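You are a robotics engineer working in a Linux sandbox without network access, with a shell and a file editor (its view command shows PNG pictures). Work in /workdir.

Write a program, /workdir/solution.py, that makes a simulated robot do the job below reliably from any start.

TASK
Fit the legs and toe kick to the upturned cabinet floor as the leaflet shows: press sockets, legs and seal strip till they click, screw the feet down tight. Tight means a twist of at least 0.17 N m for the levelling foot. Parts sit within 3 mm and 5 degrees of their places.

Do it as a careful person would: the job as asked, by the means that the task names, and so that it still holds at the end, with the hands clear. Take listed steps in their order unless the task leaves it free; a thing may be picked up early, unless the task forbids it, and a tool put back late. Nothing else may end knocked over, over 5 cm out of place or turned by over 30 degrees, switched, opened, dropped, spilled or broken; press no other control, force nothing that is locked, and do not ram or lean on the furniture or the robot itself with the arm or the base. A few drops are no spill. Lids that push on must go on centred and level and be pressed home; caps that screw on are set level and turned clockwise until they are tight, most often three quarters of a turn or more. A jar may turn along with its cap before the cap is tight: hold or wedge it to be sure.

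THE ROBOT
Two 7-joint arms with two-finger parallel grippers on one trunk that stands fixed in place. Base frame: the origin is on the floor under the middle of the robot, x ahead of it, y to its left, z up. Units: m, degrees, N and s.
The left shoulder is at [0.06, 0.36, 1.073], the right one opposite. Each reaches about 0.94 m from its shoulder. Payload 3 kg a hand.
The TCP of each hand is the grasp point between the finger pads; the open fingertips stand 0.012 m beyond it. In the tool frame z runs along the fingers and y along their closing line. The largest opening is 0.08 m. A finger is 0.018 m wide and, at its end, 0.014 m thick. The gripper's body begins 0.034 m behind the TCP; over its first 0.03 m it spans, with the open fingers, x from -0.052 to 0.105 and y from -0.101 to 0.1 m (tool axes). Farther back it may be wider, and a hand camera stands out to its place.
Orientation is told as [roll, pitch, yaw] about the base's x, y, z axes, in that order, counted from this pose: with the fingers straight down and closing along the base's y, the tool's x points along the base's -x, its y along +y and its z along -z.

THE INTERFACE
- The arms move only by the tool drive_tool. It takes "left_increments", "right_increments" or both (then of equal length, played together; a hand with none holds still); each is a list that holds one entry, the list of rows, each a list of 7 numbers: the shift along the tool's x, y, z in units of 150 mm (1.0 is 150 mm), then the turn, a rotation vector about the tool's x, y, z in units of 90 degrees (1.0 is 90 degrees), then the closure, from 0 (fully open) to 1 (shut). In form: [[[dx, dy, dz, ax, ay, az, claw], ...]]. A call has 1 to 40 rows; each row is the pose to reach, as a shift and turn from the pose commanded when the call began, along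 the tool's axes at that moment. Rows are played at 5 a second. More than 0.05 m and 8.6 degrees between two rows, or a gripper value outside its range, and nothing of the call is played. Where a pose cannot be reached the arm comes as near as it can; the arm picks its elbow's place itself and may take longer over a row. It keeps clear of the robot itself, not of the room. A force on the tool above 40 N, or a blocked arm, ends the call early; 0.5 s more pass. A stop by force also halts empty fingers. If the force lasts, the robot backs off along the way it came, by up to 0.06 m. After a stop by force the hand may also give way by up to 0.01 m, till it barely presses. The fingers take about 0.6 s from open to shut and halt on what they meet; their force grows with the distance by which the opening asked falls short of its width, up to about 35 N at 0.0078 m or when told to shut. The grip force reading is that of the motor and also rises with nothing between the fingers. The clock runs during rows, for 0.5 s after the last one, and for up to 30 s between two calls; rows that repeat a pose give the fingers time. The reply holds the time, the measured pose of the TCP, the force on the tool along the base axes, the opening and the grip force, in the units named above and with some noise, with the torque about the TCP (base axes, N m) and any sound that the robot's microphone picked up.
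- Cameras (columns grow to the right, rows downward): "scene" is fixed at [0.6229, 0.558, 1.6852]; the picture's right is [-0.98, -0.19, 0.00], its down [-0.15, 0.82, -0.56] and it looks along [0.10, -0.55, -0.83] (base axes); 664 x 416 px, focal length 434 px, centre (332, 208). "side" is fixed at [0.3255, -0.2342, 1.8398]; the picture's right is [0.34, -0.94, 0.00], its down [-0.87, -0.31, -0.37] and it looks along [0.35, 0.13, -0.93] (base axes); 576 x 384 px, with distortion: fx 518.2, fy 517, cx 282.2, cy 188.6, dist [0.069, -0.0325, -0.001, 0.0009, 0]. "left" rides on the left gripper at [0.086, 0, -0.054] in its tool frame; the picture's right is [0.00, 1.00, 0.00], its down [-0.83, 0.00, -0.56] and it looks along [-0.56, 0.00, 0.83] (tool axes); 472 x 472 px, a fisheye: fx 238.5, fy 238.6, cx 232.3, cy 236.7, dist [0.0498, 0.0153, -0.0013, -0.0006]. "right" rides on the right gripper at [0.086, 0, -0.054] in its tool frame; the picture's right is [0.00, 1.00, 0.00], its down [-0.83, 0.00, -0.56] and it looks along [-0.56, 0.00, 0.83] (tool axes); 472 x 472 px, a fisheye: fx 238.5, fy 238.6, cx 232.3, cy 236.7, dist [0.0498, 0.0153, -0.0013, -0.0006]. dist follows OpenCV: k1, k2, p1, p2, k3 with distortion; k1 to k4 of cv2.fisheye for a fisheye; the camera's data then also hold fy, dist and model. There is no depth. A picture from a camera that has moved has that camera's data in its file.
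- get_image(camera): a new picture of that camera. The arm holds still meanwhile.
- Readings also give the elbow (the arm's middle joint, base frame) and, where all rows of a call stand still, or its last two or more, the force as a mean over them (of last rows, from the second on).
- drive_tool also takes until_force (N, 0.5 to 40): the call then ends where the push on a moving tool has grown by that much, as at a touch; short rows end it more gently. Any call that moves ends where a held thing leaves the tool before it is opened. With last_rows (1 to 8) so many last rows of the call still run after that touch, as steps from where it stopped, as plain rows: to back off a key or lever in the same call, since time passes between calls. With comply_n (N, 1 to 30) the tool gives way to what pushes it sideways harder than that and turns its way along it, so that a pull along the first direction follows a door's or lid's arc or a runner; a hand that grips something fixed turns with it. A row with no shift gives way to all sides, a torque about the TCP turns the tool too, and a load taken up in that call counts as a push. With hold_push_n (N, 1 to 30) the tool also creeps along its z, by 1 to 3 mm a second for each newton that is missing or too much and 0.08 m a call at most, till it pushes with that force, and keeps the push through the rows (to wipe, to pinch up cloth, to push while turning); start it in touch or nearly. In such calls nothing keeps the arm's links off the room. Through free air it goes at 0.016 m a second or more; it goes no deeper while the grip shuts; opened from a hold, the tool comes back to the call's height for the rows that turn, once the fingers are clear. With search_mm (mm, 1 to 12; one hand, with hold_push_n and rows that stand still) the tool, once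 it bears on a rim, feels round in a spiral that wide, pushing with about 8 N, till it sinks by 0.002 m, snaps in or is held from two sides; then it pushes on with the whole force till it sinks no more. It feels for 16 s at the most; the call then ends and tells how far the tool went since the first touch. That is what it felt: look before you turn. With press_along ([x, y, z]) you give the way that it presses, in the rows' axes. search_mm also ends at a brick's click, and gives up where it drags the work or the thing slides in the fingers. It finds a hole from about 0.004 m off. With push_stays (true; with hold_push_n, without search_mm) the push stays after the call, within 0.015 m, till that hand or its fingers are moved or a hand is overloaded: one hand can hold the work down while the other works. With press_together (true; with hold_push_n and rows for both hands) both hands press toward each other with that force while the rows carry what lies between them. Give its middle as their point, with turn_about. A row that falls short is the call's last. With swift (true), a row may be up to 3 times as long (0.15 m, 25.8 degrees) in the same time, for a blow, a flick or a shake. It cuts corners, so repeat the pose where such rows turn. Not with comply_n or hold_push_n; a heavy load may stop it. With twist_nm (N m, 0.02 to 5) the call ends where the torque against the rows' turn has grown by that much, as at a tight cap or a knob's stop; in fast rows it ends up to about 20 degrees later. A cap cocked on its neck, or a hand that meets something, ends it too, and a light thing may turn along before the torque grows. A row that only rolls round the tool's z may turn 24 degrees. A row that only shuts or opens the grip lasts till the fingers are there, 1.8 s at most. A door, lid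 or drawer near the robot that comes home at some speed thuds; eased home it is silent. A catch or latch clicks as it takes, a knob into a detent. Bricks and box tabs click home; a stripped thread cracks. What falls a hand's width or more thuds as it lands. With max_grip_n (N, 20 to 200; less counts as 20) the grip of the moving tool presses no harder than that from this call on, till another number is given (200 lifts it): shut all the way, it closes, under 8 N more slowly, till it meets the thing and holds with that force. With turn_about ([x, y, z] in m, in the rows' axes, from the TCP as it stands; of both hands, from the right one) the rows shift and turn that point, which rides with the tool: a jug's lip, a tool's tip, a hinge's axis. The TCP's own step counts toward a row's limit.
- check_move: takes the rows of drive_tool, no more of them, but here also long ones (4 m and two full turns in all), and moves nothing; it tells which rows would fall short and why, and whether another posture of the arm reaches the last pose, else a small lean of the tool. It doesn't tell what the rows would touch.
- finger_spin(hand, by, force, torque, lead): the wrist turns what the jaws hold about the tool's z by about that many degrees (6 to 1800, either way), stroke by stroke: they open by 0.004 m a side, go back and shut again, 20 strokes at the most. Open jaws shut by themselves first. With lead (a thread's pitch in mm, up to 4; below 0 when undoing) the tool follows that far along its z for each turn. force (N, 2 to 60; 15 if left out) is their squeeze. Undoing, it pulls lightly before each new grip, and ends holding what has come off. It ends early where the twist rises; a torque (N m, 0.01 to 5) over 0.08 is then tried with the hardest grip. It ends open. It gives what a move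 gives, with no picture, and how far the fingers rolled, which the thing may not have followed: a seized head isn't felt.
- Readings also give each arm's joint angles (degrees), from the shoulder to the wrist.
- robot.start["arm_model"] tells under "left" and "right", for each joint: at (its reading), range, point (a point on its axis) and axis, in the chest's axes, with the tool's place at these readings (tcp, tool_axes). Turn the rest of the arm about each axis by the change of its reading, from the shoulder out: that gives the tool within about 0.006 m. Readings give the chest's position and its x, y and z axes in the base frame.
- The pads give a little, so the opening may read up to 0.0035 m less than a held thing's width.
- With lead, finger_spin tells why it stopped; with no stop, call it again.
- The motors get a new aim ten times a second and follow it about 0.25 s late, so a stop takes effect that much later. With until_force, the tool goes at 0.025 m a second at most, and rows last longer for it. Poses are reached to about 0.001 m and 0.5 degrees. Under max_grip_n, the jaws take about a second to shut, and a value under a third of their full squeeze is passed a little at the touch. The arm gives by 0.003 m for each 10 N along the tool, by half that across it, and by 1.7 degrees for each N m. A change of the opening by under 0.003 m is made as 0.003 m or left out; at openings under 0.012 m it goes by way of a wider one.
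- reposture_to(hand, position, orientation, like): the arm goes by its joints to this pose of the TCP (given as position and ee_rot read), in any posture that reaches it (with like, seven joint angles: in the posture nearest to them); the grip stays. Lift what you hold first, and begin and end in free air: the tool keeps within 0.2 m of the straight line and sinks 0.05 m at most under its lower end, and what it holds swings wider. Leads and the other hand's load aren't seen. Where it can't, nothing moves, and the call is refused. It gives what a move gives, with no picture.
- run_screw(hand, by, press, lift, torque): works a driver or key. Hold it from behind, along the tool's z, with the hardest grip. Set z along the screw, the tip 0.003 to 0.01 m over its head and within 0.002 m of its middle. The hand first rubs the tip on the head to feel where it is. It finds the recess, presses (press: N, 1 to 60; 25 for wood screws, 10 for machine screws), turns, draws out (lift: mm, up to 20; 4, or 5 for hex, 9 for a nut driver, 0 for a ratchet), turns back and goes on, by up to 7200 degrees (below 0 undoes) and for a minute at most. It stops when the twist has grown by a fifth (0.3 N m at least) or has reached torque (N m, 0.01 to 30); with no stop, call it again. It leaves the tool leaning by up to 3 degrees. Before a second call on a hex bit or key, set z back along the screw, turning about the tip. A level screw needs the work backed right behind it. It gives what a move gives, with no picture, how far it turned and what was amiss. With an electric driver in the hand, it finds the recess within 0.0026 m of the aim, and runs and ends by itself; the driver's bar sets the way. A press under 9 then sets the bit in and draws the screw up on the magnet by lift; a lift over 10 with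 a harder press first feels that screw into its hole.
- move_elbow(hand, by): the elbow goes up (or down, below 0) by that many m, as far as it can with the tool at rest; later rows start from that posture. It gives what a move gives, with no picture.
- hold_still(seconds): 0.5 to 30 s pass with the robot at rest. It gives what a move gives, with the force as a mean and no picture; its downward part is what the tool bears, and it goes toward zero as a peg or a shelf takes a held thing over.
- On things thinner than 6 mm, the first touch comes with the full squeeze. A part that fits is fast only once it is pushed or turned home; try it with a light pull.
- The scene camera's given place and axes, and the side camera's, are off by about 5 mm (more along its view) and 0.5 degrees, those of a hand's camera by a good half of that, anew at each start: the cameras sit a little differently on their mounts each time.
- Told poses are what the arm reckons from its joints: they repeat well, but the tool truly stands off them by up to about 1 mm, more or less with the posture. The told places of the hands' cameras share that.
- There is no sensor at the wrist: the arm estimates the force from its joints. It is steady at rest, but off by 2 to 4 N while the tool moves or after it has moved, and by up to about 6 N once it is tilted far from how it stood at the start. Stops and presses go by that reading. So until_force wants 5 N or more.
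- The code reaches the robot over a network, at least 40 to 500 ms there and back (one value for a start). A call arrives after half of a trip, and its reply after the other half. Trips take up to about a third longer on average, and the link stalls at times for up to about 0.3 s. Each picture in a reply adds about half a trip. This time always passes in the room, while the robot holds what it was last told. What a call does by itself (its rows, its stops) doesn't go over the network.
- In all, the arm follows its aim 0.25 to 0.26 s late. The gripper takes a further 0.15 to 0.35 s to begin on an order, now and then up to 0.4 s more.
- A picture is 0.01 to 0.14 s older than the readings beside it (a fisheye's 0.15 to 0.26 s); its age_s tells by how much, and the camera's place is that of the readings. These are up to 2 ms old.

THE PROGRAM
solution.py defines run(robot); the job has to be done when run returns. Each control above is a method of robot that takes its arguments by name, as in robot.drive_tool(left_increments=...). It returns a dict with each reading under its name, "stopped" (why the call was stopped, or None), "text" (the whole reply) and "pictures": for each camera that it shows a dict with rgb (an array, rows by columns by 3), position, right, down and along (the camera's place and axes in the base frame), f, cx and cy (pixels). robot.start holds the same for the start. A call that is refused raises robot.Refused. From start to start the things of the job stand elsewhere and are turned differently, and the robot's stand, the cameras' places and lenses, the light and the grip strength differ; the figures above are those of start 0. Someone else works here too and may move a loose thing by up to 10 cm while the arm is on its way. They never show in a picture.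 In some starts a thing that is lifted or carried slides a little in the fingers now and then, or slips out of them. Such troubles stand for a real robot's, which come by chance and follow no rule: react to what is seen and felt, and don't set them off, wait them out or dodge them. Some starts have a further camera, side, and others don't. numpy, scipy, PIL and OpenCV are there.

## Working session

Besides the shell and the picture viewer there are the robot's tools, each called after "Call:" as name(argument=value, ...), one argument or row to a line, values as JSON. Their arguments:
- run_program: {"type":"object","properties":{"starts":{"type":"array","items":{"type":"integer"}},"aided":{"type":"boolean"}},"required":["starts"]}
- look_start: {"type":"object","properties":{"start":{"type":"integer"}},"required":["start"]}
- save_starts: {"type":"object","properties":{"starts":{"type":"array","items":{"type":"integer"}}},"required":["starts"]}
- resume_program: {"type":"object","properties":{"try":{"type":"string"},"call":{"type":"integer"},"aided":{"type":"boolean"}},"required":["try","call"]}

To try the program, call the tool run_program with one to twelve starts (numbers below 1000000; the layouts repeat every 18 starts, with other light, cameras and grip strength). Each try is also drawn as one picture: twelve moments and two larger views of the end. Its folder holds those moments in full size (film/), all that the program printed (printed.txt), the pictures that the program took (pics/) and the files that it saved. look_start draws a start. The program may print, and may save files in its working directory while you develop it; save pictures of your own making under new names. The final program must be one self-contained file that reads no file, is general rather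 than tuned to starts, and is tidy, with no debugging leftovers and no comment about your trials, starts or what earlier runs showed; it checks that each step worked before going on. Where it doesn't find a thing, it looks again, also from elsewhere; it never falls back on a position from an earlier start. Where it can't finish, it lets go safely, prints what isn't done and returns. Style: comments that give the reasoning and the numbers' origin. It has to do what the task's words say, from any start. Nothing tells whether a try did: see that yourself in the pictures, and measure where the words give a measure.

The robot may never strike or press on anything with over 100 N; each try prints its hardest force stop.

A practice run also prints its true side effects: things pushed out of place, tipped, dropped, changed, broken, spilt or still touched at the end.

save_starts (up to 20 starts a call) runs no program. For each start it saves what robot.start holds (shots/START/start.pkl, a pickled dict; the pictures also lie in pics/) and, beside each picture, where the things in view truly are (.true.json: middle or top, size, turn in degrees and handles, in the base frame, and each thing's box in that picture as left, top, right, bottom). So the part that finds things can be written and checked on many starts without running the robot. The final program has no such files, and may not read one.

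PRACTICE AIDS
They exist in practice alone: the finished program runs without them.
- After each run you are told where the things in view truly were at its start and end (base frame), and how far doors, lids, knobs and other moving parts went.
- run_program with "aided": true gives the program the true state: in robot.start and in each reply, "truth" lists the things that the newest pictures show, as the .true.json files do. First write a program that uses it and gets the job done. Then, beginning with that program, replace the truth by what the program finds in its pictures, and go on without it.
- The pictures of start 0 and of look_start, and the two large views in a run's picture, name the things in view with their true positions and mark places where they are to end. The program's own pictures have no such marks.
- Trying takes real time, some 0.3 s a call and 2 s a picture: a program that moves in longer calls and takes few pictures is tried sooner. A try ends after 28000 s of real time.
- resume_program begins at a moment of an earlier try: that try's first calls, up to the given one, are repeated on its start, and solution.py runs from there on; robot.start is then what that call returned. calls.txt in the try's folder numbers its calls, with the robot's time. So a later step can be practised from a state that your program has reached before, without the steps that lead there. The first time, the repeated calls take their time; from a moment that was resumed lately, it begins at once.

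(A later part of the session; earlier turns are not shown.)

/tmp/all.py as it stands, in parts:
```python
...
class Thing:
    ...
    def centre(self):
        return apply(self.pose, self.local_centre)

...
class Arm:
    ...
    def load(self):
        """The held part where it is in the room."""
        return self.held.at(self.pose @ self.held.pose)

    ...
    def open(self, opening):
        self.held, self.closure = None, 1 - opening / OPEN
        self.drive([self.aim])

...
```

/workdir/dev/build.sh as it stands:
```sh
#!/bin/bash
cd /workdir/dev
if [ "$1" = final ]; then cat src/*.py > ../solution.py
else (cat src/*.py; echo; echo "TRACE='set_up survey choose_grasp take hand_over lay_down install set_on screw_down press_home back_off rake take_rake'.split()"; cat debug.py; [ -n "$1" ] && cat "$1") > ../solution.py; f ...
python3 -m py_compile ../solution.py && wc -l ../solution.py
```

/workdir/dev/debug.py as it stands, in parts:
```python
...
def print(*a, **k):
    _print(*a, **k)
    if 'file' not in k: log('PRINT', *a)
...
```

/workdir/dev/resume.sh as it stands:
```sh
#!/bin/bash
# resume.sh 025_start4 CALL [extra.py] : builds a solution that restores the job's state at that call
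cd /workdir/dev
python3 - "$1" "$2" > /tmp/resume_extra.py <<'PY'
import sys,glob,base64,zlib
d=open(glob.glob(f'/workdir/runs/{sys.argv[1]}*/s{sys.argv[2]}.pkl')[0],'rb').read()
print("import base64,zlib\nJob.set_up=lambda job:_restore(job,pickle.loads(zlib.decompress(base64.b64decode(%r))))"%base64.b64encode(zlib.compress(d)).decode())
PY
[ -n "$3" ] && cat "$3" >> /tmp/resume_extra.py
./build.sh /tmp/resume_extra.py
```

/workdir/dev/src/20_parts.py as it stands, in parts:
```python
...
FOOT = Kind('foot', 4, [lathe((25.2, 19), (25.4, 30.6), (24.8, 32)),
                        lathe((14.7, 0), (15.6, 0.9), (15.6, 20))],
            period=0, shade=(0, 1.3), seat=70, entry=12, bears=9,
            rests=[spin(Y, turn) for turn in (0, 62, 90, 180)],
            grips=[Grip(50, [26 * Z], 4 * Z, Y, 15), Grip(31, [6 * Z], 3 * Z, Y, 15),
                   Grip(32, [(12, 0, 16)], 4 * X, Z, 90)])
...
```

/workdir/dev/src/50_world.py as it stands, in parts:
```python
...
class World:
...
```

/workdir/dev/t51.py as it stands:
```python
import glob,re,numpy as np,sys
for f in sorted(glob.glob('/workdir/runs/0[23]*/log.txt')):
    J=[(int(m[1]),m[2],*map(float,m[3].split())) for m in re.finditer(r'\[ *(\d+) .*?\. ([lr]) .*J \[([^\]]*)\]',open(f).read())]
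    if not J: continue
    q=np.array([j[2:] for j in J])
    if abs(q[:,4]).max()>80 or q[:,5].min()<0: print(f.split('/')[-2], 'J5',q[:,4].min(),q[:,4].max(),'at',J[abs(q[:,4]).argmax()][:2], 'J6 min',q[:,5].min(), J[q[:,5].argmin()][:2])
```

```bash
cd /workdir/dev && cat src/35_search.py; sed -n 60,209p src/10_geometry.py
```

```text
class Bench:
    """The bench top: its height, its front, back and right edges, and the panel lying on it."""

    def __init__(self, panel, views):
        self.panel, self.height = panel, panel[2, 3] - 18 * MM
        points = grid(place(panel) - 0.7, place(panel) + 0.7, self.height, 5 * MM)
        brown = np.any([(sample(view.warm, view.pixels(points)) > -0.17) & view.shows(points)
                        for view in views], axis=0).astype(np.uint8)
        brown = cv2.morphologyEx(brown, cv2.MORPH_OPEN, np.ones((5, 5)))    # drops the floor's print
        rows, columns = (np.flatnonzero(count > 0.25 * count.max())
                         for count in (brown.sum(1), brown.sum(0)))
        self.low, self.high = points[rows[0], columns[0], :2], points[rows[-1], columns[-1], :2]

    def on_panel(self, points, margin=0.0):
        local = apply(inverse(self.panel), points)[..., :2]
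        return (abs(local) < PANEL[0].corners.max(0)[:2] + margin).all(-1)

    def holds(self, points, margin=0.0):
        return ((points[..., :2] > self.low + margin) & (points[..., :2] < self.high - margin)).all(-1)

    def sunk(self, thing):
        """How deep the thing's corners would be in the bench or the panel."""
        corners = apply(thing.pose, thing.solids[0].corners)
        return max((self.height + 18 * MM * self.on_panel(corners, -5 * MM) - corners[:, 2]).max(), 0)

    def bears(self, thing):
        """Whether the thing lies over the top that its height suggests: panel or bench."""
        if thing.heights()[0] > self.height + 9 * MM:
            return self.on_panel(thing.centre)
        return self.holds(thing.centre, -0.01) and not self.on_panel(thing.centre)

    def foreground(self, view, points, warmth=-0.22):
        """+1 where a thing (colder than that) hides the bench or the panel, -1 where none does,
        0 if unknown."""
        pixels = view.pixels(points)
        warm, bright = sample(view.warm, pixels), sample(view.bright, pixels)
        seen = view.shows(points) & self.holds(view.onto(points, self.height))
        thing = ramp(warm, warmth + 0.1, warmth - 0.1)
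        over = seen & self.on_panel(view.onto(points, self.panel[2, 3]))
        if over.sum() > 100:    # the panel is white: things on it are darker or bluer
            darker = ramp(bright / np.percentile(bright[over], 70), 0.55, 0.35)
            bluer = ramp(warm - np.median(warm[over]), -0.10, -0.18)
            thing = np.where(over, np.maximum(darker, bluer), thing)
        return (2 * thing - 1) * seen


def silhouette(view, thing, corner, pitch, shape):
    """The cells of a level grid that the thing's main solids cover in the view."""
    covered = np.zeros(shape, np.uint8)
    for solid in thing.solids[:2]:
        cells = (view.onto(apply(thing.pose, solid.corners), corner[2]) - corner) / pitch
        cv2.fillConvexPoly(covered, cv2.convexHull((cells[:, 1::-1] * 8).round().astype(np.int32)), 1, shift=3)
    return covered


def candidates(view, model, area, bench):
    """Rough poses at which the model's silhouette is filled and the band round it is not."""
    long = model.radius > 0.1
    pitch, step = (3.5 * MM, 3) if long else (2 * MM, 15)
    tile = 40       # cells; a silhouette changes little within a tile
    half = int(model.radius * 1.45 / pitch) + 8
    level = model.centre[2]
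    points = grid(area[0] - half * pitch, area[1] + (half + tile) * pitch, level, pitch)
    if model.kind is BOARD:
        images = [(2 * sample(view.green, view.pixels(points)) - 1) * view.shows(points)]
    else:   # a deep shadow is as cold as a grey part, but a black part in it is colder still
        images = [bench.foreground(view, points, warmth) for warmth in (-0.22, -0.75)]
    images = np.array(images, np.float32)
    period = 180 if long else (model.kind.period or step) if abs(model.pose[2, 2]) > 0.9 else 360
    band = cv2.getStructuringElement(cv2.MORPH_ELLIPSE, (7, 7))
    cells = np.indices((2 * half + 1, 2 * half + 1)).transpose(1, 2, 0)
    found = []
    for i, j in itertools.product(*(range(0, int(n) + 1, tile) for n in (area[1] - area[0]) / pitch)):
        patches = images[:, i:i + tile + 2 * half, j:j + tile + 2 * half]
        if (patches[0, half - 6:6 - half, half - 6:6 - half] > 0.5).sum() < 20:
            continue
        middle = points[i + half + tile // 2, j + half + tile // 2] * [1, 1, 0]
        scores, poses = [], []
        for yaw in range(0, period, step):
            poses.append(shift(middle) @ spin(Z, yaw) @ model.pose)
            inside = silhouette(view, model.at(poses[-1]), points[i + tile // 2, j + tile // 2], pitch,
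                                cells.shape[:2])
            around, inside = cv2.dilate(inside, band) - inside, cv2.erode(inside, band[2:5, 2:5])
            if long and inside.any():   # only the ends tell where it lies along its length
                along = abs((cells - cells[inside > 0].mean(0)) @ spin(Z, yaw)[:2, 0])
                ends = 1 + 4 * (along > along[inside > 0].max() - 3)
                inside, around = inside * ends, around * ends
            template = inside / max(inside.sum(), 1) - 0.7 * around / max(around.sum(), 1)
            scores.append(np.max([cv2.matchTemplate(patch, template.astype(np.float32), cv2.TM_CCORR)
                                  for patch in patches], axis=0))
        best, turn = np.max(scores, 0), np.argmax(scores, 0)
        for a, b in zip(*np.nonzero((best >= cv2.dilate(best, np.ones((11, 11)))) & (best > 0.9))):
            offset = np.array([a - tile // 2, b - tile // 2, 0]) * pitch
            found.append((best[a, b], model.at(shift(offset) @ poses[turn[a, b]])))
    kept = []
    for _, thing in sorted(found, key=lambda entry: -entry[0]):
        if all(norm(thing.centre - other.centre) > 0.015 for other in kept):
            kept.append(thing)
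    return kept


def lookalikes(thing):
    """The thing, and the same turned end for end where a silhouette hardly tells them apart."""
    if thing.kind in (SOCKET, FOOT) or (thing.kind is not BOARD and thing.pose[2, 2] > 0.95):
        return [thing]
    middle = apply(thing.pose, thing.solids[0].centre if thing.kind is BOARD else thing.local_centre)
    return [thing, thing.at(spin(Z, 180, middle) @ thing.pose)]


class Patches:
    """A view as a map of the bench: +1 where it has a kind's colour, below 0 where it has another,
    0 where the hand or a known thing is in the way."""
    PITCH = 2.5 * MM

    def __init__(self, view, kind, bench, known):
        points = grid(view.eye - 0.45, view.eye + 0.45, bench.height, self.PITCH)
        self.view, self.corner = view, points[0, 0]
        bright, green = (sample(image, view.pixels(points)) for image in (view.bright, view.green))
        votes = (2 * green - 1) * view.shows(points) if kind is BOARD else bench.foreground(view, points)
        unlike = (bright < kind.shade[0]) | (bright > kind.shade[1]) | ((green > 0.5) != (kind is BOARD))
        self.votes = np.where(unlike, np.minimum(votes, -0.3 * abs(votes)), votes).astype(np.float32)
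        hidden = np.max([self.covered(thing) for thing in known if thing.solids is not PANEL], axis=0)
        self.votes[(cv2.dilate(hidden, np.ones((3, 3))) > 0) & ((self.votes < 0) | (kind is not BOARD))] = 0

    def covered(self, thing):
        return silhouette(self.view, thing, self.corner, self.PITCH, self.votes.shape)

    def under(self, thing):
        """The area of the right colour that the thing covers, less that of the wrong one."""
        covered = self.covered(thing)
        return cv2.mean(self.votes, covered)[0] * cv2.countNonZero(covered) * self.PITCH ** 2

    def at(self, points):
        cells = (self.view.onto(points, self.corner[2]) - self.corner) / self.PITCH
        return sample(self.votes, cells[..., 1::-1])


def cover_patches(maps, model, middle, bench):
    """Poses near a point in which the model covers its colour best: a random search that starts
    from 400 orientations, which leaves no gap over 20 degrees for parts as symmetric as these."""
    def scored(pose):
        thing = model.at(pose)
        return sum(patches.under(thing) for patches in maps) - 2 * bench.sunk(thing) * model.radius, thing

    random = np.random.default_rng(0)
    ranked = [scored(nudge(np.r_[middle, turn]) @ shift(-model.solids[0].centre))
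              for turn in Rotation.random(400, random).as_rotvec(degrees=True)]
    for count, sizes in ((30, np.geomspace(1, 0.4, 50)), (8, np.geomspace(0.6, 0.1, 120))):
        ranked = sorted(ranked, key=lambda entry: -entry[0])[:count]
        for i, size in itertools.product(range(count), sizes):
            step = random.normal(size=6) * size * np.repeat([3 * MM + model.radius / 20, 8], 3)
            tried = scored(nudge(step, ranked[i][1].centre) @ ranked[i][1].pose)
            ranked[i] = max(ranked[i], tried, key=lambda entry: entry[0])
    return [thing for _, thing in sorted(ranked, key=lambda entry: -entry[0])]


def tumbled(views, kind, area, bench, known):
    """Poses for parts that lie anyhow, as on an edge or across others. They are sought where the
    views together leave room for something of the kind's colour."""
    maps, model = [Patches(view, kind, bench, known) for view in views], kind.at(np.eye(4))
    points = np.array([grid(*area, bench.height + height * MM, 6 * MM) for height in range(6, 120, 6)])
    votes = np.array([[patches.at(level) for level in points] for patches in maps])
    filled = (votes > -0.2).all(0) & ((votes > 0.5).sum(0) >= 2)
    density = uniform_filter(filled.astype(float), 5, mode='constant')
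    for _ in range(kind.count):
        if density.max() < 0.25:
            break
        near = norm(points - points[density == density.max()][0]) < 1.3 * model.radius
        density[near] = 0
        things = cover_patches(maps, model, points[near & filled].mean(0), bench)
        if model.radius > 0.1:      # these have the same silhouette when turned over
            things = [thing.at(thing.pose @ spin(axis, 180, model.solids[0].centre))
                      for thing in things[:2] for axis in (0 * X, X, Y, Z)]
        for thing in things:
            fit = Fit(views, [thing], np.repeat([8 * MM, 15], 3), shift(thing.centre), known,
                      (6, 5, 4, 3, 2, 1.2, 0.8))
            thing = thing.at(fit.motion @ thing.pose)
            # It may lie where another part was, having knocked that away.
            if bench.sunk(thing) < 4 * MM and not any(overlap(thing, t) for t in known if t.kind in (kind, None)):
                yield thing


def clips_seen(view, thing, others):
    """From -1 to 1: whether it is black where a toe kick has its clips. Outlines miss those."""
    clips = apply(thing.pose, [solid.centre for solid in thing.solids[1:]])
    seen = view.shows(clips, [Thing(thing.solids[:1], thing.pose), *others])
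    return (thing.kind is BOARD) * np.mean(seen * ramp(sample(view.bright, view.pixels(clips)), 0.9, 0.5) * 2 - seen)


def shade_fits(view, thing, others):
    """Whether the thing's pixels have its kind's colour: not the bench's, and black or grey."""
    core = thing.core()
    core = core[view.shows(core, others)]
    if len(core) < 10:
        return False
    share = np.median(sample(view.bright, view.pixels(core)))
    green, warm = sample(view.green, view.pixels(core)).mean(), sample(view.warm, view.pixels(core))
    return (thing.kind.shade[0] <= share <= thing.kind.shade[1]
            and np.percentile(warm, 70) < -0.22 and (thing.kind is not LEG or np.median(warm) < -0.53)
            and (green > 0.5) == (thing.kind is BOARD))


def judge(views, thing, others):
    """The thing as the best view measures it, and how well the views bear it out (0 to 1)."""
    fits = []
    for view in views:
        if view.shows(apply(thing.pose, thing.solids[0].corners), others).mean() > 0.2:
            fitted, fit = fit_resting([view], thing, others)
            if fit.seen > 0.4:
                pinned = fit.spread[:2].max() < 1.5 * MM    # a long part's end is among the edges
                # A glint can spoil the colour in one view, so a wrong colour only counts against.
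                support = fit.support * (1 if shade_fits(view, fitted, others) else 0.65)
                fits.append((fit.seen ** 3 / norm(thing.centre - view.eye) ** 2, pinned, support, fitted))
    if not any(pinned for _, pinned, _, _ in fits):
        return thing, 0.0
    weights, pinned, supports, things = zip(*fits)
    best = np.argmax(np.prod([weights, pinned, supports], axis=0))
    return things[best], np.average(supports, weights=weights)


def overlap(a, b):
    """Whether the two would fill the same space."""
    return (norm(a.centre - b.centre) < a.radius + b.radius
            and min(a.gap(b.core(), 0), b.gap(a.core(), 0)) < -MM)


def find_parts(views, models, guesses, area, bench, known, anyhow):
    """All things like the models within the area (two corners), or as guessed, that are not among
    the known, each with its support. Those of the kinds in `anyhow` may lie in any way."""
    found = {}
    for tall in (True, False):      # tall things first, since they hide the others
        before, rough = [*known, *found], [guess for guess in guesses if (guess.kind is BOARD) == tall]
        for model, view in itertools.product([m for m in models if (m.kind is BOARD) == tall], views):
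            free = [thing for thing in candidates(view, model, area, bench)
                    if bench.bears(thing) and shade_fits(view, thing, before)
                    and not any(overlap(thing, other) for other in before)]
            for thing in free[:3 if model.radius > 0.1 else 8]:
                rough += lookalikes(fit_resting([view], thing, before)[0])
        judged = [judge(views, thing, before) for thing in rough]
        for kind in (kind for kind in anyhow if (kind is BOARD) == tall):
            # So free a fit flatters, and any dark patch might pass; but nothing else is green.
            judged += [(thing, judge(views, thing, before)[1] - (0 if tall else 0.08))
                       for thing in tumbled(views, kind, area, bench, before)]
        judged.sort(key=lambda entry: -entry[1] - 0.2 * sum(clips_seen(view, entry[0], before) for view in views))
        for thing, support in judged:
            if support > 0.6 and not any(overlap(thing, other) for other in found):
                found[thing] = support
    return found


def find_leaflet(views, bench):
    """The leaflet's stand, from the white patch that it makes on the bench behind the panel."""
    best, best_support = None, -1
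    for behind, aside in itertools.product((0.14, 0.16, 0.18), np.arange(-0.06, 0.121, 0.02)):
        stand = Thing(LEAFLET, bench.panel @ shift([behind, aside, -18 * MM]))
        fit = Fit(views, [stand], [0.02, 0.02, 0, 0, 0, 1], shift(stand.centre), windows=(12, 8, 4, 3))
        if fit.support > best_support:
            best, best_support = stand.at(fit.motion @ stand.pose), fit.support
    return best


def find_clutter(views, bench, known):
    """Points filling whatever else stands on the bench: no view sees bare bench through them."""
    levels, below = [], True
    for height in (8, 16, 30, 45, 60):
        points = grid(bench.low, bench.high, bench.height + height * MM, 6 * MM)
        votes = np.array([bench.foreground(view, points) for view in views])
        for view, vote in zip(views, votes):
            for thing in known:
                hidden = vote > 0
                vote[hidden] = np.where(thing.entry(view.eye, points[hidden], 8 * MM) < 9, -1, 1)
        filled = below & (votes >= 0).all(0) & ((votes > 0).sum(0) >= 2)
        below = cv2.morphologyEx(filled.astype(np.uint8), cv2.MORPH_OPEN, np.ones((2, 2))) > 0
        levels.append(points[below])
        if height >= 30:    # thin, shiny tops drop out of the vote: allow for 25 mm more
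            levels.append(points[below] + 25 * MM * Z)
    return np.concatenate(levels)


def angle(a, b):
    return np.degrees(np.arccos(np.clip(unit(a) @ unit(b), -1, 1)))


def rotation_vector(pose):
    return Rotation.from_matrix(pose[:3, :3]).as_rotvec(degrees=True)


def swing(a, b, about=(0, 0, 0)):
    """The shortest turn that takes direction a to direction b."""
    return spin(unit(np.cross(a, b)), angle(a, b), about)


def nudge(step, about=(0, 0, 0)):
    """Six numbers, a shift and a rotation vector, as a pose."""
    return shift(step[:3]) @ spin(step[3:], 1, about)


def apart(a, b):
    """How far two poses are from each other, in metres and in degrees."""
    return norm(place(a) - place(b)), norm(rotation_vector(inverse(a) @ b))


class Solid:
    """The convex hull of some points (mm). Every shape is made of a few of these."""

    def __init__(self, points):
        points = np.asarray(points, float) * MM
        hull = ConvexHull(points)
        self.corners, self.centre = points[hull.vertices], points[hull.vertices].mean(0)
        self.facets, self.facet_planes = points[hull.simplices], hull.equations
        planes = np.unique(hull.equations.round(7), axis=0)
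        self.normals, self.offsets = planes[:, :3], -planes[:, 3]
        self.neighbours, self.radius = hull.neighbors, norm(self.corners - self.centre).max()

    def may_hide(self, eye, other):
        """A quick test: do the balls round the two overlap, as seen from the eye?"""
        a, b = self.centre - eye, other.centre - eye
        far_a, far_b = (a @ a) ** 0.5, (b @ b) ** 0.5
        apart = a / far_a - b / far_b
        return (apart @ apart) ** 0.5 < 1.5 * (self.radius / far_a + other.radius / far_b)

    def gap(self, points):
        """Distance from the outside, a little too small off the edges; below 0 inside."""
        return (points @ self.normals.T - self.offsets).max(-1)

    def entry(self, eye, points, grow):
        """Where each ray from the eye (or its own eye) enters; 1 is at its point, a miss infinite."""
        slope = (points - eye) @ self.normals.T + 1e-12
        reach = (self.offsets + grow - eye @ self.normals.T) / slope
        enter = np.where(slope < 0, reach, 0).max(-1)
        leave = np.where(slope > 0, reach, np.inf).min(-1)
        return np.where(enter < leave, enter, np.inf)

    def rim(self, eye, spacing):
        """Points on the edges between facets seen and unseen, and the way out at each."""
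        seen = self.facet_planes @ np.r_[eye, 1] > 0
        facet, opposite = np.nonzero(seen[:, None] & ~seen[self.neighbours])
        start = self.facets[facet, (opposite + 1) % 3]
        run = self.facets[facet, (opposite + 2) % 3] - start
        ends = np.cumsum(norm(run))
        marks = np.arange(spacing / 2, norm(run).sum(), spacing)
        edge = np.searchsorted(ends, marks)
        points = start[edge] + run[edge] * (1 - (ends[edge] - marks) / norm(run)[edge])[:, None]
        out = unit(np.cross(points - eye, run[edge]))
        return points, out * np.sign(((points - self.centre) * out).sum(1))[:, None]

    @functools.cache
    def skin(self, spacing):
        """Points all over the surface, about one to a cube of that size, and the corners."""
        points = []
        for facet in self.facets:
            count = int(2 * norm(facet - facet[[1, 2, 0]]).max() / spacing) + 1
            i, j = np.triu_indices(count + 1)
            points.append(np.c_[i, j - i, count - j] / count @ facet)
        points = np.concatenate(points)
        outer_first = points[np.argsort(-norm(points - self.centre))]
        _, first = np.unique((outer_first / spacing).round(), axis=0, return_index=True)
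        return outer_first[first]


def box(x, y, z, chamfer=0):
    """Each of x, y and z is a range, or the half width of a centred one."""
    ranges = np.array([r if np.ndim(r) else (-r, r) for r in (x, y, z)], float)
    inner = ranges + [chamfer, -chamfer]
    return Solid([corner for axis in np.eye(3, dtype=bool)
                  for corner in itertools.product(*np.where(axis[:, None], ranges, inner))])


def lathe(*profile, x=0, y=0, sides=36):
    """A body of revolution about z, from (radius, height) pairs."""
    turn = np.arange(sides) * 2 * np.pi / sides
    return Solid([(x + r * np.cos(t), y + r * np.sin(t), z) for r, z in profile for t in turn])


class Thing:
    """Solids at a pose. A part also has its Kind and, in the jaws, the Grip by which it is held."""

    def __init__(self, solids, pose, kind=None, grip=None):
        self.solids, self.pose, self.kind, self.grip = solids, pose, kind, grip
        self.corners = np.concatenate([solid.corners for solid in solids])
        self.local_centre = (self.corners.min(0) + self.corners.max(0)) / 2
        self.radius = norm(self.corners - self.local_centre).max()

    @property
    def centre(self):
        return apply(self.pose, self.local_centre)

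    def at(self, pose):
        twin = copy.copy(self)
        twin.pose = pose
        return twin

    def heights(self):
        z = apply(self.pose, self.corners)[:, 2]
        return z.min(), z.max()

    def gap(self, points, within):
        """The least distance to any of the points, or `within` if that is less."""
        near = apply(inverse(self.pose), points[norm(points - self.centre) < self.radius + within])
        return min(solid.gap(near).min(initial=within) for solid in self.solids)

    def entry(self, eye, points, grow=0.0):
        back = inverse(self.pose)
        eye, points = apply(back, eye), apply(back, points)
        return np.min([solid.entry(eye, points, grow) for solid in self.solids], axis=0)

    def outline(self, eye, spacing):
        """Points on the silhouette as seen from the eye, and the way out at each."""
        eye = apply(inverse(self.pose), eye)
        rims = []
        for solid in self.solids:
            points, out = solid.rim(eye, spacing)
            free = np.ones(len(points), bool)
            for other in self.solids:
                if other is not solid and other.may_hide(eye, solid):
                    free &= np.isinf(other.entry(eye, points + 0.2 * MM * out, 0))
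            rims.append((points[free], out[free]))
        points, out = (np.concatenate(column) for column in zip(*rims))
        return apply(self.pose, points), out @ self.pose[:3, :3].T

    def skin(self, spacing):
        return apply(self.pose, np.concatenate([solid.skin(spacing) for solid in self.solids]))

    def core(self):
        """Points well inside the main solid."""
        main = self.solids[0]
        return apply(self.pose, 0.7 * main.skin(6 * MM) + 0.3 * main.centre)
```

```bash
cd /workdir/dev && cat > /tmp/noawk.py <<'E'
_aw = World.awkward_grasps
World.awkward_grasps = lambda s, arm, thing, grip: [] if thing.kind is FOOT and thing.centre[0] > 0.93 else _aw(s, arm, thing, grip)
E
./resume.sh 030_start40 568 /tmp/noawk.py
```

```text
2139 ../solution.py
```

Call:
resume_program(
  try="030_start40",
  call=568,
  aided=true,
)

```text
start 40: the program ran to its end; ended at 1650 s after 221 calls; force stops 0; side effects: none; picture: runs/040_start40/film.png
truly, at the start (base frame, m): toe kick board middle [0.694, -0.404, 0.76], turned 178.0 degrees; leg socket middle [0.689, 0.338, 0.74], turned 41.0 degrees; leg socket middle [0.57, 0.112, 0.74], turned 34.0 degrees; leg socket middle [0.579, 0.207, 0.74], turned 27.0 degrees; leg socket middle [0.572, 0.306, 0.74], turned 163.0 degrees; cabinet leg middle [0.731, 0.132, 0.736], turned -48.0 degrees; cabinet leg middle [0.873, 0.308, 0.736], turned 26.0 degrees; cabinet leg middle [0.755, 0.226, 0.736], turned -128.0 degrees; cabinet leg middle [0.654, 0.209, 0.736], turned -79.0 degrees; levelling foot middle [0.579, -0.321, 0.736], turned 86.0 degrees; levelling foot middle [0.678, -0.322, 0.736], turned -97.0 degrees; levelling foot middle [0.765, -0.311, 0.736], turned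 -94.0 degrees; levelling foot middle [0.94, -0.311, 0.736], turned -102.0 degrees; floor seal strip middle [0.665, -0.491, 0.73], turned 8.0 degrees; door plank middle [0.655, 0.428, 0.732], turned 0.0 degrees; cabinet floor panel middle [0.688, -0.085, 0.729], turned -90.0 degrees
truly, at the end (base frame, m): toe kick board middle [0.629, -0.085, 0.778], turned -90.0 degrees; leg socket middle [0.642, -0.18, 0.748], turned -90.0 degrees; leg socket middle [0.772, -0.18, 0.748], turned 0.0 degrees; leg socket middle [0.642, 0.01, 0.748], turned 0.0 degrees; leg socket middle [0.772, 0.01, 0.748], turned -180.0 degrees; cabinet leg middle [0.642, 0.01, 0.783], turned 75.0 degrees; cabinet leg middle [0.642, -0.18, 0.783], turned 60.0 degrees; cabinet leg middle [0.772, -0.18, 0.783], turned 60.0 degrees; cabinet leg middle [0.772, 0.01, 0.783], turned 45.0 degrees; levelling foot middle [0.642, 0.01, 0.824], turned -139.0 degrees; levelling foot middle [0.772, 0.01, 0.824], turned -66.0 degrees; levelling foot middle [0.772, -0.18, 0.824], turned 27.0 degrees; levelling foot middle [0.642, -0.18, 0.824], turned 32.0 degrees; floor seal strip middle [0.604, -0.085, 0.818], turned 90.0 degrees; door plank middle [0.655, 0.503, 0.732], turned 0.0 degrees; door plank middle [0.655, 0.428, 0.732], turned 0.0 degrees
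All parts are fitted.
```

```bash
cd /workdir/dev && W=190 ./B 040_start40 | head -24; python3 t51.py | tail -1; ./B 027_start0 150 200 | head; ls ../runs/027_start0/s*.pkl | xargs -n1 basename | sort -V | tr '\n' ' '; ./resume.sh 027_start0 175
```

```text
[ 568 0.0] > rake list
[ 568 0.0] < choose_grasp Grasp(right seal strip@[ 663.8 -490.7 730.8] g0 [ 703.34 -484.83 734.3 ] lean [0. 0.] yaw 8.4 cost 2) 0.3s 
[ 577 1142.0] look 63 right HELD r seal strip err(tool) [-0.6 -0.6 -0.6] tilt 0 vs 0 yaw -0
[ 577 1142.0] hold 63 seal strip moved [ 0. 0.3 -0.7] 0.0 sup 0.99
[ 577 1142.0] > lay_down right
[ 577 1142.0] < choose_grasp Grasp(right seal strip@[651.6 165. 730.8] g0 [539.59 165. 736.95] lean [ -0. -33.] yaw 180.0 cost 3) 0.0s 
[ 589 1167.0] < choose_grasp Grasp(right seal strip@[651.6 165. 730.8] g0 [539.59 165. 736.95] lean [ -0. -33.] yaw 180.0 cost 3) 0.0s 
[ 597 1180.1] look 65 right HELD r seal strip err(tool) [-0.4 0.7 -0.3] tilt 0 vs 0 yaw 0
[ 597 1180.1] hold 65 seal strip moved [ 1.1 0.3 -1.3] 0.1 sup 1.00
[ 607 1197.0] look 66 right HELD r seal strip err(tool) [-0.9 -0.6 0.7] tilt 90 vs 90 yaw 11
[ 607 1197.0] hold 66 seal strip moved [-0.7 -0.1 0.4] 0.1 sup 0.68
[ 611 1205.4] > lay_down right
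[ 611 1205.4] < choose_grasp Grasp(left seal strip@[651.6 165. 730.8] g0 [686.28 145. 734.3 ] lean [0. 0.] yaw -30.0 cost 5) 0.0s 
[ 640 1259.7] found 
[ 653 1305.0] found 
[ 664 1345.3] found 
[ 678 1389.3] found 
[ 687 1424.7] found foot@[ 878.5 -314.7 736.3] 1.00
[ 687 1424.7] < choose_grasp Grasp(right foot@[ 878.5 -314.7 736.3] g0 [ 877.64 -315.16 749.92] lean [ 7.5 -12.99] yaw 30.0 cost 51) 0.8s 
[ 696 1454.2] look 83 right HELD r foot err(tool) [-0.7 -0.5 1.2] tilt 0 vs 0 yaw -13
[ 696 1454.2] hold 83 foot moved [ 0.6 0.2 -0. ] 0.5 sup 0.96
[ 701 1462.8] look 84 right HELD r foot err(tool) [-0.3 -0. 0.7] tilt 0 vs 0 yaw -12
[ 701 1462.8] hold 84 foot moved [-0.1 0.1 0. ] 0.3 sup 0.92
[ 703 1467.8] < set_on [ 641.89 -178.69 837.92] lean [ 3.64 13.71] yaw 165.3 0.6s z 847.8
039_start40 J5 -35.0 28.0 at (575, 'r') J6 min -6.0 (574, 'r')
[ 150 257.6] found 
[ 160 279.8] found leg@[915.71 249.85 737.2 ] 1.00 | leg@[800.5 577.55 737.2 ] 0.64
[ 160 279.8] < choose_grasp Grasp(left socket [926.23 328.62 741. ] [924.38 328.9 755.89] lean [ -4.47 -29.67] yaw -8.6 cost 49) 0.0s 
[ 163 292.1] PRINT Trouble: the socket is not where it was.
[ 173 303.8] found socket@[968.68 365.55 741. ] 0.87
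[ 173 303.8] PRINT Trouble: no socket is in sight and in reach.
[ 175 310.3] PRINT Trouble: no socket is in sight and in reach.
[ 175 310.3] PRINT Trouble: no socket is in sight and in reach.
[ 175 310.3] PRINT Trouble: no socket is in sight and in reach.
[ 175 310.3] PRINT Trouble: no socket is in sight and in reach.
s69.pkl s77.pkl s85.pkl s97.pkl s109.pkl s119.pkl s127.pkl s165.pkl s175.pkl 2137 ../solution.py
```

Call:
resume_program(
  try="027_start0",
  call=175,
  aided=true,
)

```text
start 0: the program ran to its end; ended at 317 s after 4 calls; force stops 0; side effects: none; picture: runs/041_start0/film.png
truly, at the start (base frame, m): toe kick board middle [0.692, -0.389, 0.76], turned 180.0 degrees; leg socket middle [0.612, 0.118, 0.74], turned 137.0 degrees; leg socket middle [0.781, 0.343, 0.74], turned -28.0 degrees; leg socket middle [0.708, 0.124, 0.74], turned 65.0 degrees; leg socket middle [0.925, 0.328, 0.74], turned -129.0 degrees; cabinet leg middle [0.706, 0.285, 0.736], turned -97.0 degrees; cabinet leg middle [0.811, 0.249, 0.736], turned 162.0 degrees; cabinet leg middle [0.917, 0.25, 0.736], turned 176.0 degrees; cabinet leg middle [0.606, 0.234, 0.736], turned 99.0 degrees; levelling foot middle [0.583, -0.266, 0.736], turned -176.0 degrees; levelling foot middle [0.652, -0.294, 0.736], turned -93.0 degrees; levelling foot middle [0.784, -0.295, 0.736], turned 34.0 degrees; levelling foot middle [0.891, -0.347, 0.736], turned -23.0 degrees; floor seal strip middle [0.7, -0.488, 0.73], turned 171.0 degrees; cabinet floor panel middle [0.688, -0.085, 0.729], turned -90.0 degrees
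truly, at the end (base frame, m): toe kick board middle [0.692, -0.389, 0.76], turned 180.0 degrees; leg socket middle [0.774, 0.011, 0.748], turned -180.0 degrees; leg socket middle [0.644, 0.011, 0.748], turned -90.0 degrees; leg socket middle [0.773, -0.179, 0.748], turned 90.0 degrees; leg socket middle [0.971, 0.362, 0.74], turned -132.0 degrees; cabinet leg middle [0.706, 0.285, 0.736], turned -97.0 degrees; cabinet leg middle [0.811, 0.249, 0.736], turned 162.0 degrees; cabinet leg middle [0.917, 0.25, 0.736], turned 176.0 degrees; cabinet leg middle [0.606, 0.234, 0.736], turned 99.0 degrees; levelling foot middle [0.583, -0.266, 0.736], turned -176.0 degrees; levelling foot middle [0.652, -0.294, 0.736], turned -93.0 degrees; levelling foot middle [0.784, -0.295, 0.736], turned 34.0 degrees; levelling foot middle [0.891, -0.347, 0.736], turned -23.0 degrees; floor seal strip middle [0.7, -0.488, 0.73], turned 171.0 degrees; door plank middle [0.655, 0.578, 0.732], turned 0.0 degrees; door plank middle [0.655, 0.503, 0.732], turned 0.0 degrees
Not done: socket, socket, socket, socket, leg, leg, leg, leg, toe kick, foot, foot, foot, foot, seal strip.
^^^^^^^^^^^^^^^^^^^^^^^^^^^^^^^^^^^^^^^^^^^^^^^^^^^^^^^^^^^^^^^^^^^^^^^^^^^^^^^^^^^^^^^^^^^^^^^^^^^^^^^^^^^^^^^^^^^^^^^^^^^^^^^^^^^^^^^^^^^^^^^^^^
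  File "solution.py", line 2118, in _restore
    w.clutter = d['clutter']; w.loose = [th(t) for t in d['loose']]; w.fitted = {(_K[k], st): _K[k].at(p) for (k, st), p in d['fitted'].items()}
                                         ~~^^^
  File "solution.py", line 2052, in <lambda>
    _unth = lambda t: t and _K[t[0]].at(t[1], _K[t[0]].grips[t[2]])
                                                             ~^^^
IndexError: tuple index out of range
```

```bash
cd /workdir/dev && python3 - <<'E'
import pickle
f='../runs/027_start0/s175.pkl'; d=pickle.load(open(f,'rb')); print(d.keys(), [list(a.keys()) for a in d['arms']][0], [(t[0],(t[1][:3,3]*1000).round()) for t in d['loose']])
d['loose']=[(t[0],t[1],0) for t in d['loose']]
d.setdefault('done',list(d['fitted'])); d.setdefault('unseen',0); d.setdefault('active','left')
for a in d['arms']: a.setdefault('pinch',0)
pickle.dump(d,open(f,'wb'))
E
./resume.sh 027_start0 175
```

```text
dict_keys(['bench', 'leaflet', 'clutter', 'loose', 'fitted', 'arms', 'done', 'active', 'unseen', 'pic', 'call']) ['mount', 'drift', 'held', 'pinch', 'aim', 'closure'] [('leg', array([846., 236., 737.])), ('leg', array([611., 197., 737.])), ('leg', array([709., 320., 737.])), ('foot', array([ 891., -348.,  721.])), ('foot', array([ 583., -267.,  721.])), ('foot', array([ 784., -298.,  721.])), ('toe kick', array([ 694., -363.,  721.])), ('foot', array([ 653., -294.,  721.])), ('seal strip', array([ 700., -488.,  721.])), ('leg', array([956., 246., 737.])), ('socket', array([969., 366., 721.]))]
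2137 ../solution.py
```

Call:
resume_program(
  try="027_start0",
  call=175,
  aided=true,
)

```text
start 0: the program ran to its end; ended at 632 s after 110 calls; force stops 0; side effects: none; picture: runs/042_start0/film.png
truly, at the start (base frame, m): toe kick board middle [0.692, -0.389, 0.76], turned 180.0 degrees; leg socket middle [0.612, 0.118, 0.74], turned 137.0 degrees; leg socket middle [0.781, 0.343, 0.74], turned -28.0 degrees; leg socket middle [0.708, 0.124, 0.74], turned 65.0 degrees; leg socket middle [0.925, 0.328, 0.74], turned -129.0 degrees; cabinet leg middle [0.706, 0.285, 0.736], turned -97.0 degrees; cabinet leg middle [0.811, 0.249, 0.736], turned 162.0 degrees; cabinet leg middle [0.917, 0.25, 0.736], turned 176.0 degrees; cabinet leg middle [0.606, 0.234, 0.736], turned 99.0 degrees; levelling foot middle [0.583, -0.266, 0.736], turned -176.0 degrees; levelling foot middle [0.652, -0.294, 0.736], turned -93.0 degrees; levelling foot middle [0.784, -0.295, 0.736], turned 34.0 degrees; levelling foot middle [0.891, -0.347, 0.736], turned -23.0 degrees; floor seal strip middle [0.7, -0.488, 0.73], turned 171.0 degrees; cabinet floor panel middle [0.688, -0.085, 0.729], turned -90.0 degrees
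truly, at the end (base frame, m): toe kick board middle [0.692, -0.389, 0.76], turned 180.0 degrees; leg socket middle [0.774, 0.011, 0.748], turned -180.0 degrees; leg socket middle [0.644, 0.011, 0.748], turned -90.0 degrees; leg socket middle [0.773, -0.179, 0.748], turned 90.0 degrees; leg socket middle [0.971, 0.362, 0.74], turned -132.0 degrees; cabinet leg middle [0.706, 0.285, 0.736], turned -97.0 degrees; cabinet leg middle [0.811, 0.249, 0.736], turned 162.0 degrees; cabinet leg middle [0.917, 0.25, 0.736], turned 176.0 degrees; cabinet leg middle [0.606, 0.234, 0.736], turned 99.0 degrees; levelling foot middle [0.583, -0.266, 0.736], turned -176.0 degrees; levelling foot middle [0.652, -0.294, 0.736], turned -93.0 degrees; levelling foot middle [0.784, -0.295, 0.736], turned 34.0 degrees; levelling foot middle [0.891, -0.347, 0.736], turned -23.0 degrees; floor seal strip middle [0.63, 0.126, 0.742], turned -120.0 degrees; door plank middle [0.655, 0.578, 0.732], turned 0.0 degrees; door plank middle [0.655, 0.503, 0.732], turned 0.0 degrees
Trouble: the left hand did not get hold of the seal strip.
Trouble: the seal strip is not where it was.
Trouble: the seal strip is not where it was.
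Not done: socket, leg, leg, leg, leg, toe kick, foot, foot, foot, foot, seal strip.
```

```bash
cd /workdir/dev && W=200 ./B 042_start0 | head -40; W=260 ./T 042_start0 "get hold" 16 1 | head -40
```

```text
[ 175 0.0] < choose_grasp None 20.0s 
[ 175 0.0] > rake list
[ 175 0.0] < choose_grasp Grasp(right seal strip@[ 700.1 -488.4 731.5] g0 [ 739.03 -494.42 736.38] lean [-1.52 -9.88] yaw -8.8 cost 24) 0.3s 
[ 187 351.0] look 43 right HELD r seal strip err(tool) [1.3 0.4 1.4] tilt 0 vs 0 yaw -0
[ 187 351.0] hold 43 seal strip moved [0.1 0.2 0.1] 0.0 sup 0.90
[ 187 351.0] > lay_down right
[ 187 351.0] < choose_grasp Grasp(left seal strip10@[632.4 124.8 754.5] g0 [577.84 30.12 779.91] lean [ 19.97 -11.51] yaw -120.0 cost 1) 0.0s 
[ 195 369.4] < choose_grasp Grasp(left seal strip10@[632.4 124.8 754.5] g0 [577.84 30.12 779.91] lean [ 19.97 -11.51] yaw -120.0 cost 1) 0.0s 
[ 208 392.1] PRINT Trouble: the left hand did not get hold of the seal strip.
[ 223 411.9] found seal strip90@[627.6 127. 731.3] 0.86
[ 237 463.6] found 
[ 248 492.4] found socket@[969.1 366.2 741. ] 0.90
[ 248 492.4] < choose_grasp None 22.0s 
[ 248 492.4] > rake list
[ 248 492.4] < choose_grasp Grasp(left seal strip90@[627.6 127. 731.3] g1 [607.62 92.29 735.05] lean [0. 0.] yaw -119.9 cost 4) 0.0s 
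[ 251 526.0] PRINT Trouble: the seal strip is not where it was.
[ 266 546.3] found seal strip90@[627.8 126.2 731.3] 0.86
[ 275 587.2] found socket@[969.9 365.8 741. ] 0.90
[ 275 587.2] < choose_grasp None 21.7s 
[ 275 587.2] > rake list
[ 275 587.2] < choose_grasp Grasp(left seal strip90@[627.8 126.2 731.3] g1 [608.13 91.74 735.74] lean [-4.34 2.48] yaw -119.8 cost 23) 0.1s 
[ 278 620.9] PRINT Trouble: the seal strip is not where it was.
[ 285 632.4] PRINT Not done: socket, leg, leg, leg, leg, toe kick, foot, foot, foot, foot, seal strip.
[ 285 632.4] END cpu 220.863919042
--- 042_start0 208
[ 192 365.4] . r 19 {'until_force': 5} [652.9 159.6 746.5] [0.0, -0.4, 60.1] F [-0.2, 2.2, 1.8] o 0.0203 35.0 STOP  19 (right hand): touch
[ 193 366.6] . r 2 {'until_force': 5} [653.1 159.8 746.6] [-0.1, -0.2, 60.0] F [-0.5, 3.3, 2.1] o 0.0203 34.6 
[ 194 367.8] . r 1 [652.1 159.1 744.5] [0.0, 0.6, 60.0] F [0.0, 1.6, -0.7] o 0.0343 0.0 
[ 195 369.4] . r 5 [651.9 158.8 804.2] [0.0, 0.6, 60.0] F [-0.5, 1.0, -2.0] o 0.0343 0.1 
[ 195 369.4] > choose_grasp list partial
[ 195 369.4] < choose_grasp Grasp(left seal strip10@[632.4 124.8 754.5] g0 [577.84 30.12 779.91] lean [ 19.97 -11.51] yaw -120.0 cost 1) 0.0s 
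[ 195 369.4] > take Grasp(left seal strip10@[632.4 124.8 754.5] g0 [577.84 30.12 779.91] lean [ 19.97 -11.51] yaw -120.0 cost 1)
[ 196 371.2] . r 6 [647.6 -14.3 883.4] [0.1, 0.2, 42.4] F [-0.2, 0.5, -0.5] o 0.0343 0.1 
[ 197 373.0] . r 6 [ 644.2 -222. 963.7] [0.0, 0.2, 21.3] F [-0.6, 2.0, 1.1] o 0.0343 0.1 
[ 198 375.2] . r 8 [ 640. -430.1 1030. ] [-0.2, -0.3, -0.1] F [-0.2, 0.1, -0.7] o 0.0343 0.1 
[ 199 377.5] . l 6 [ 592.1 470.3 1007.4] [3.5, -0.9, -18.8] F [-1.5, 0.4, -0.5] o 0.0351 0.0 
[ 200 379.2] . l 6 [583.6 363.1 985.9] [7.7, 1.6, -41.4] F [-1.6, -0.1, -0.3] o 0.0351 0.1 
[ 201 381.0] . l 6 [574.2 254.9 961.8] [10.2, 6.8, -63.3] F [-1.1, -0.2, -1.2] o 0.0351 0.0 
[ 202 382.8] . l 6 [566.1 147.6 940.5] [9.3, 13.8, -85.1] F [-1.5, 0.3, 0.2] o 0.0351 0.1 
[ 203 384.6] . l 6 [556.5 40.4 918. ] [4.3, 20.5, -108.1] F [-1.5, -1.0, -0.1] o 0.0351 0.0 
[ 204 386.2] . l 5 [552.4 -14.3 899.2] [0.1, 22.8, -119.7] F [-1.3, 0.3, 0.1] o 0.0351 0.1 
[ 205 386.2] look 44 left 
[ 206 388.1] . l 5 [567.8 16.8 821.1] [0.0, 22.8, -119.2] F [-0.7, -0.8, 0.8] o 0.0351 0.1 
[ 207 390.7] . l 10 {'until_force': 7} [576.7 32. 779.2] [0.0, 22.8, -119.3] F [-2.4, -0.1, -0.6] o 0.0351 0.0 
[ 208 392.1] . l 2 {'max_grip_n': 200} [576.8 32. 779.2] [0.0, 22.8, -119.3] F [-2.3, -0.1, -0.6] o 0.0 27.5 
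[ 208 392.1] PRINT Trouble: the left hand did not get hold of the seal strip.
[ 208 392.1] > back_off
[ 209 393.2] . l 1 [576.8 32. 779.3] [0.0, 22.8, -119.3] F [-2.4, -0.1, -0.6] o 0.0351 0.1 
```

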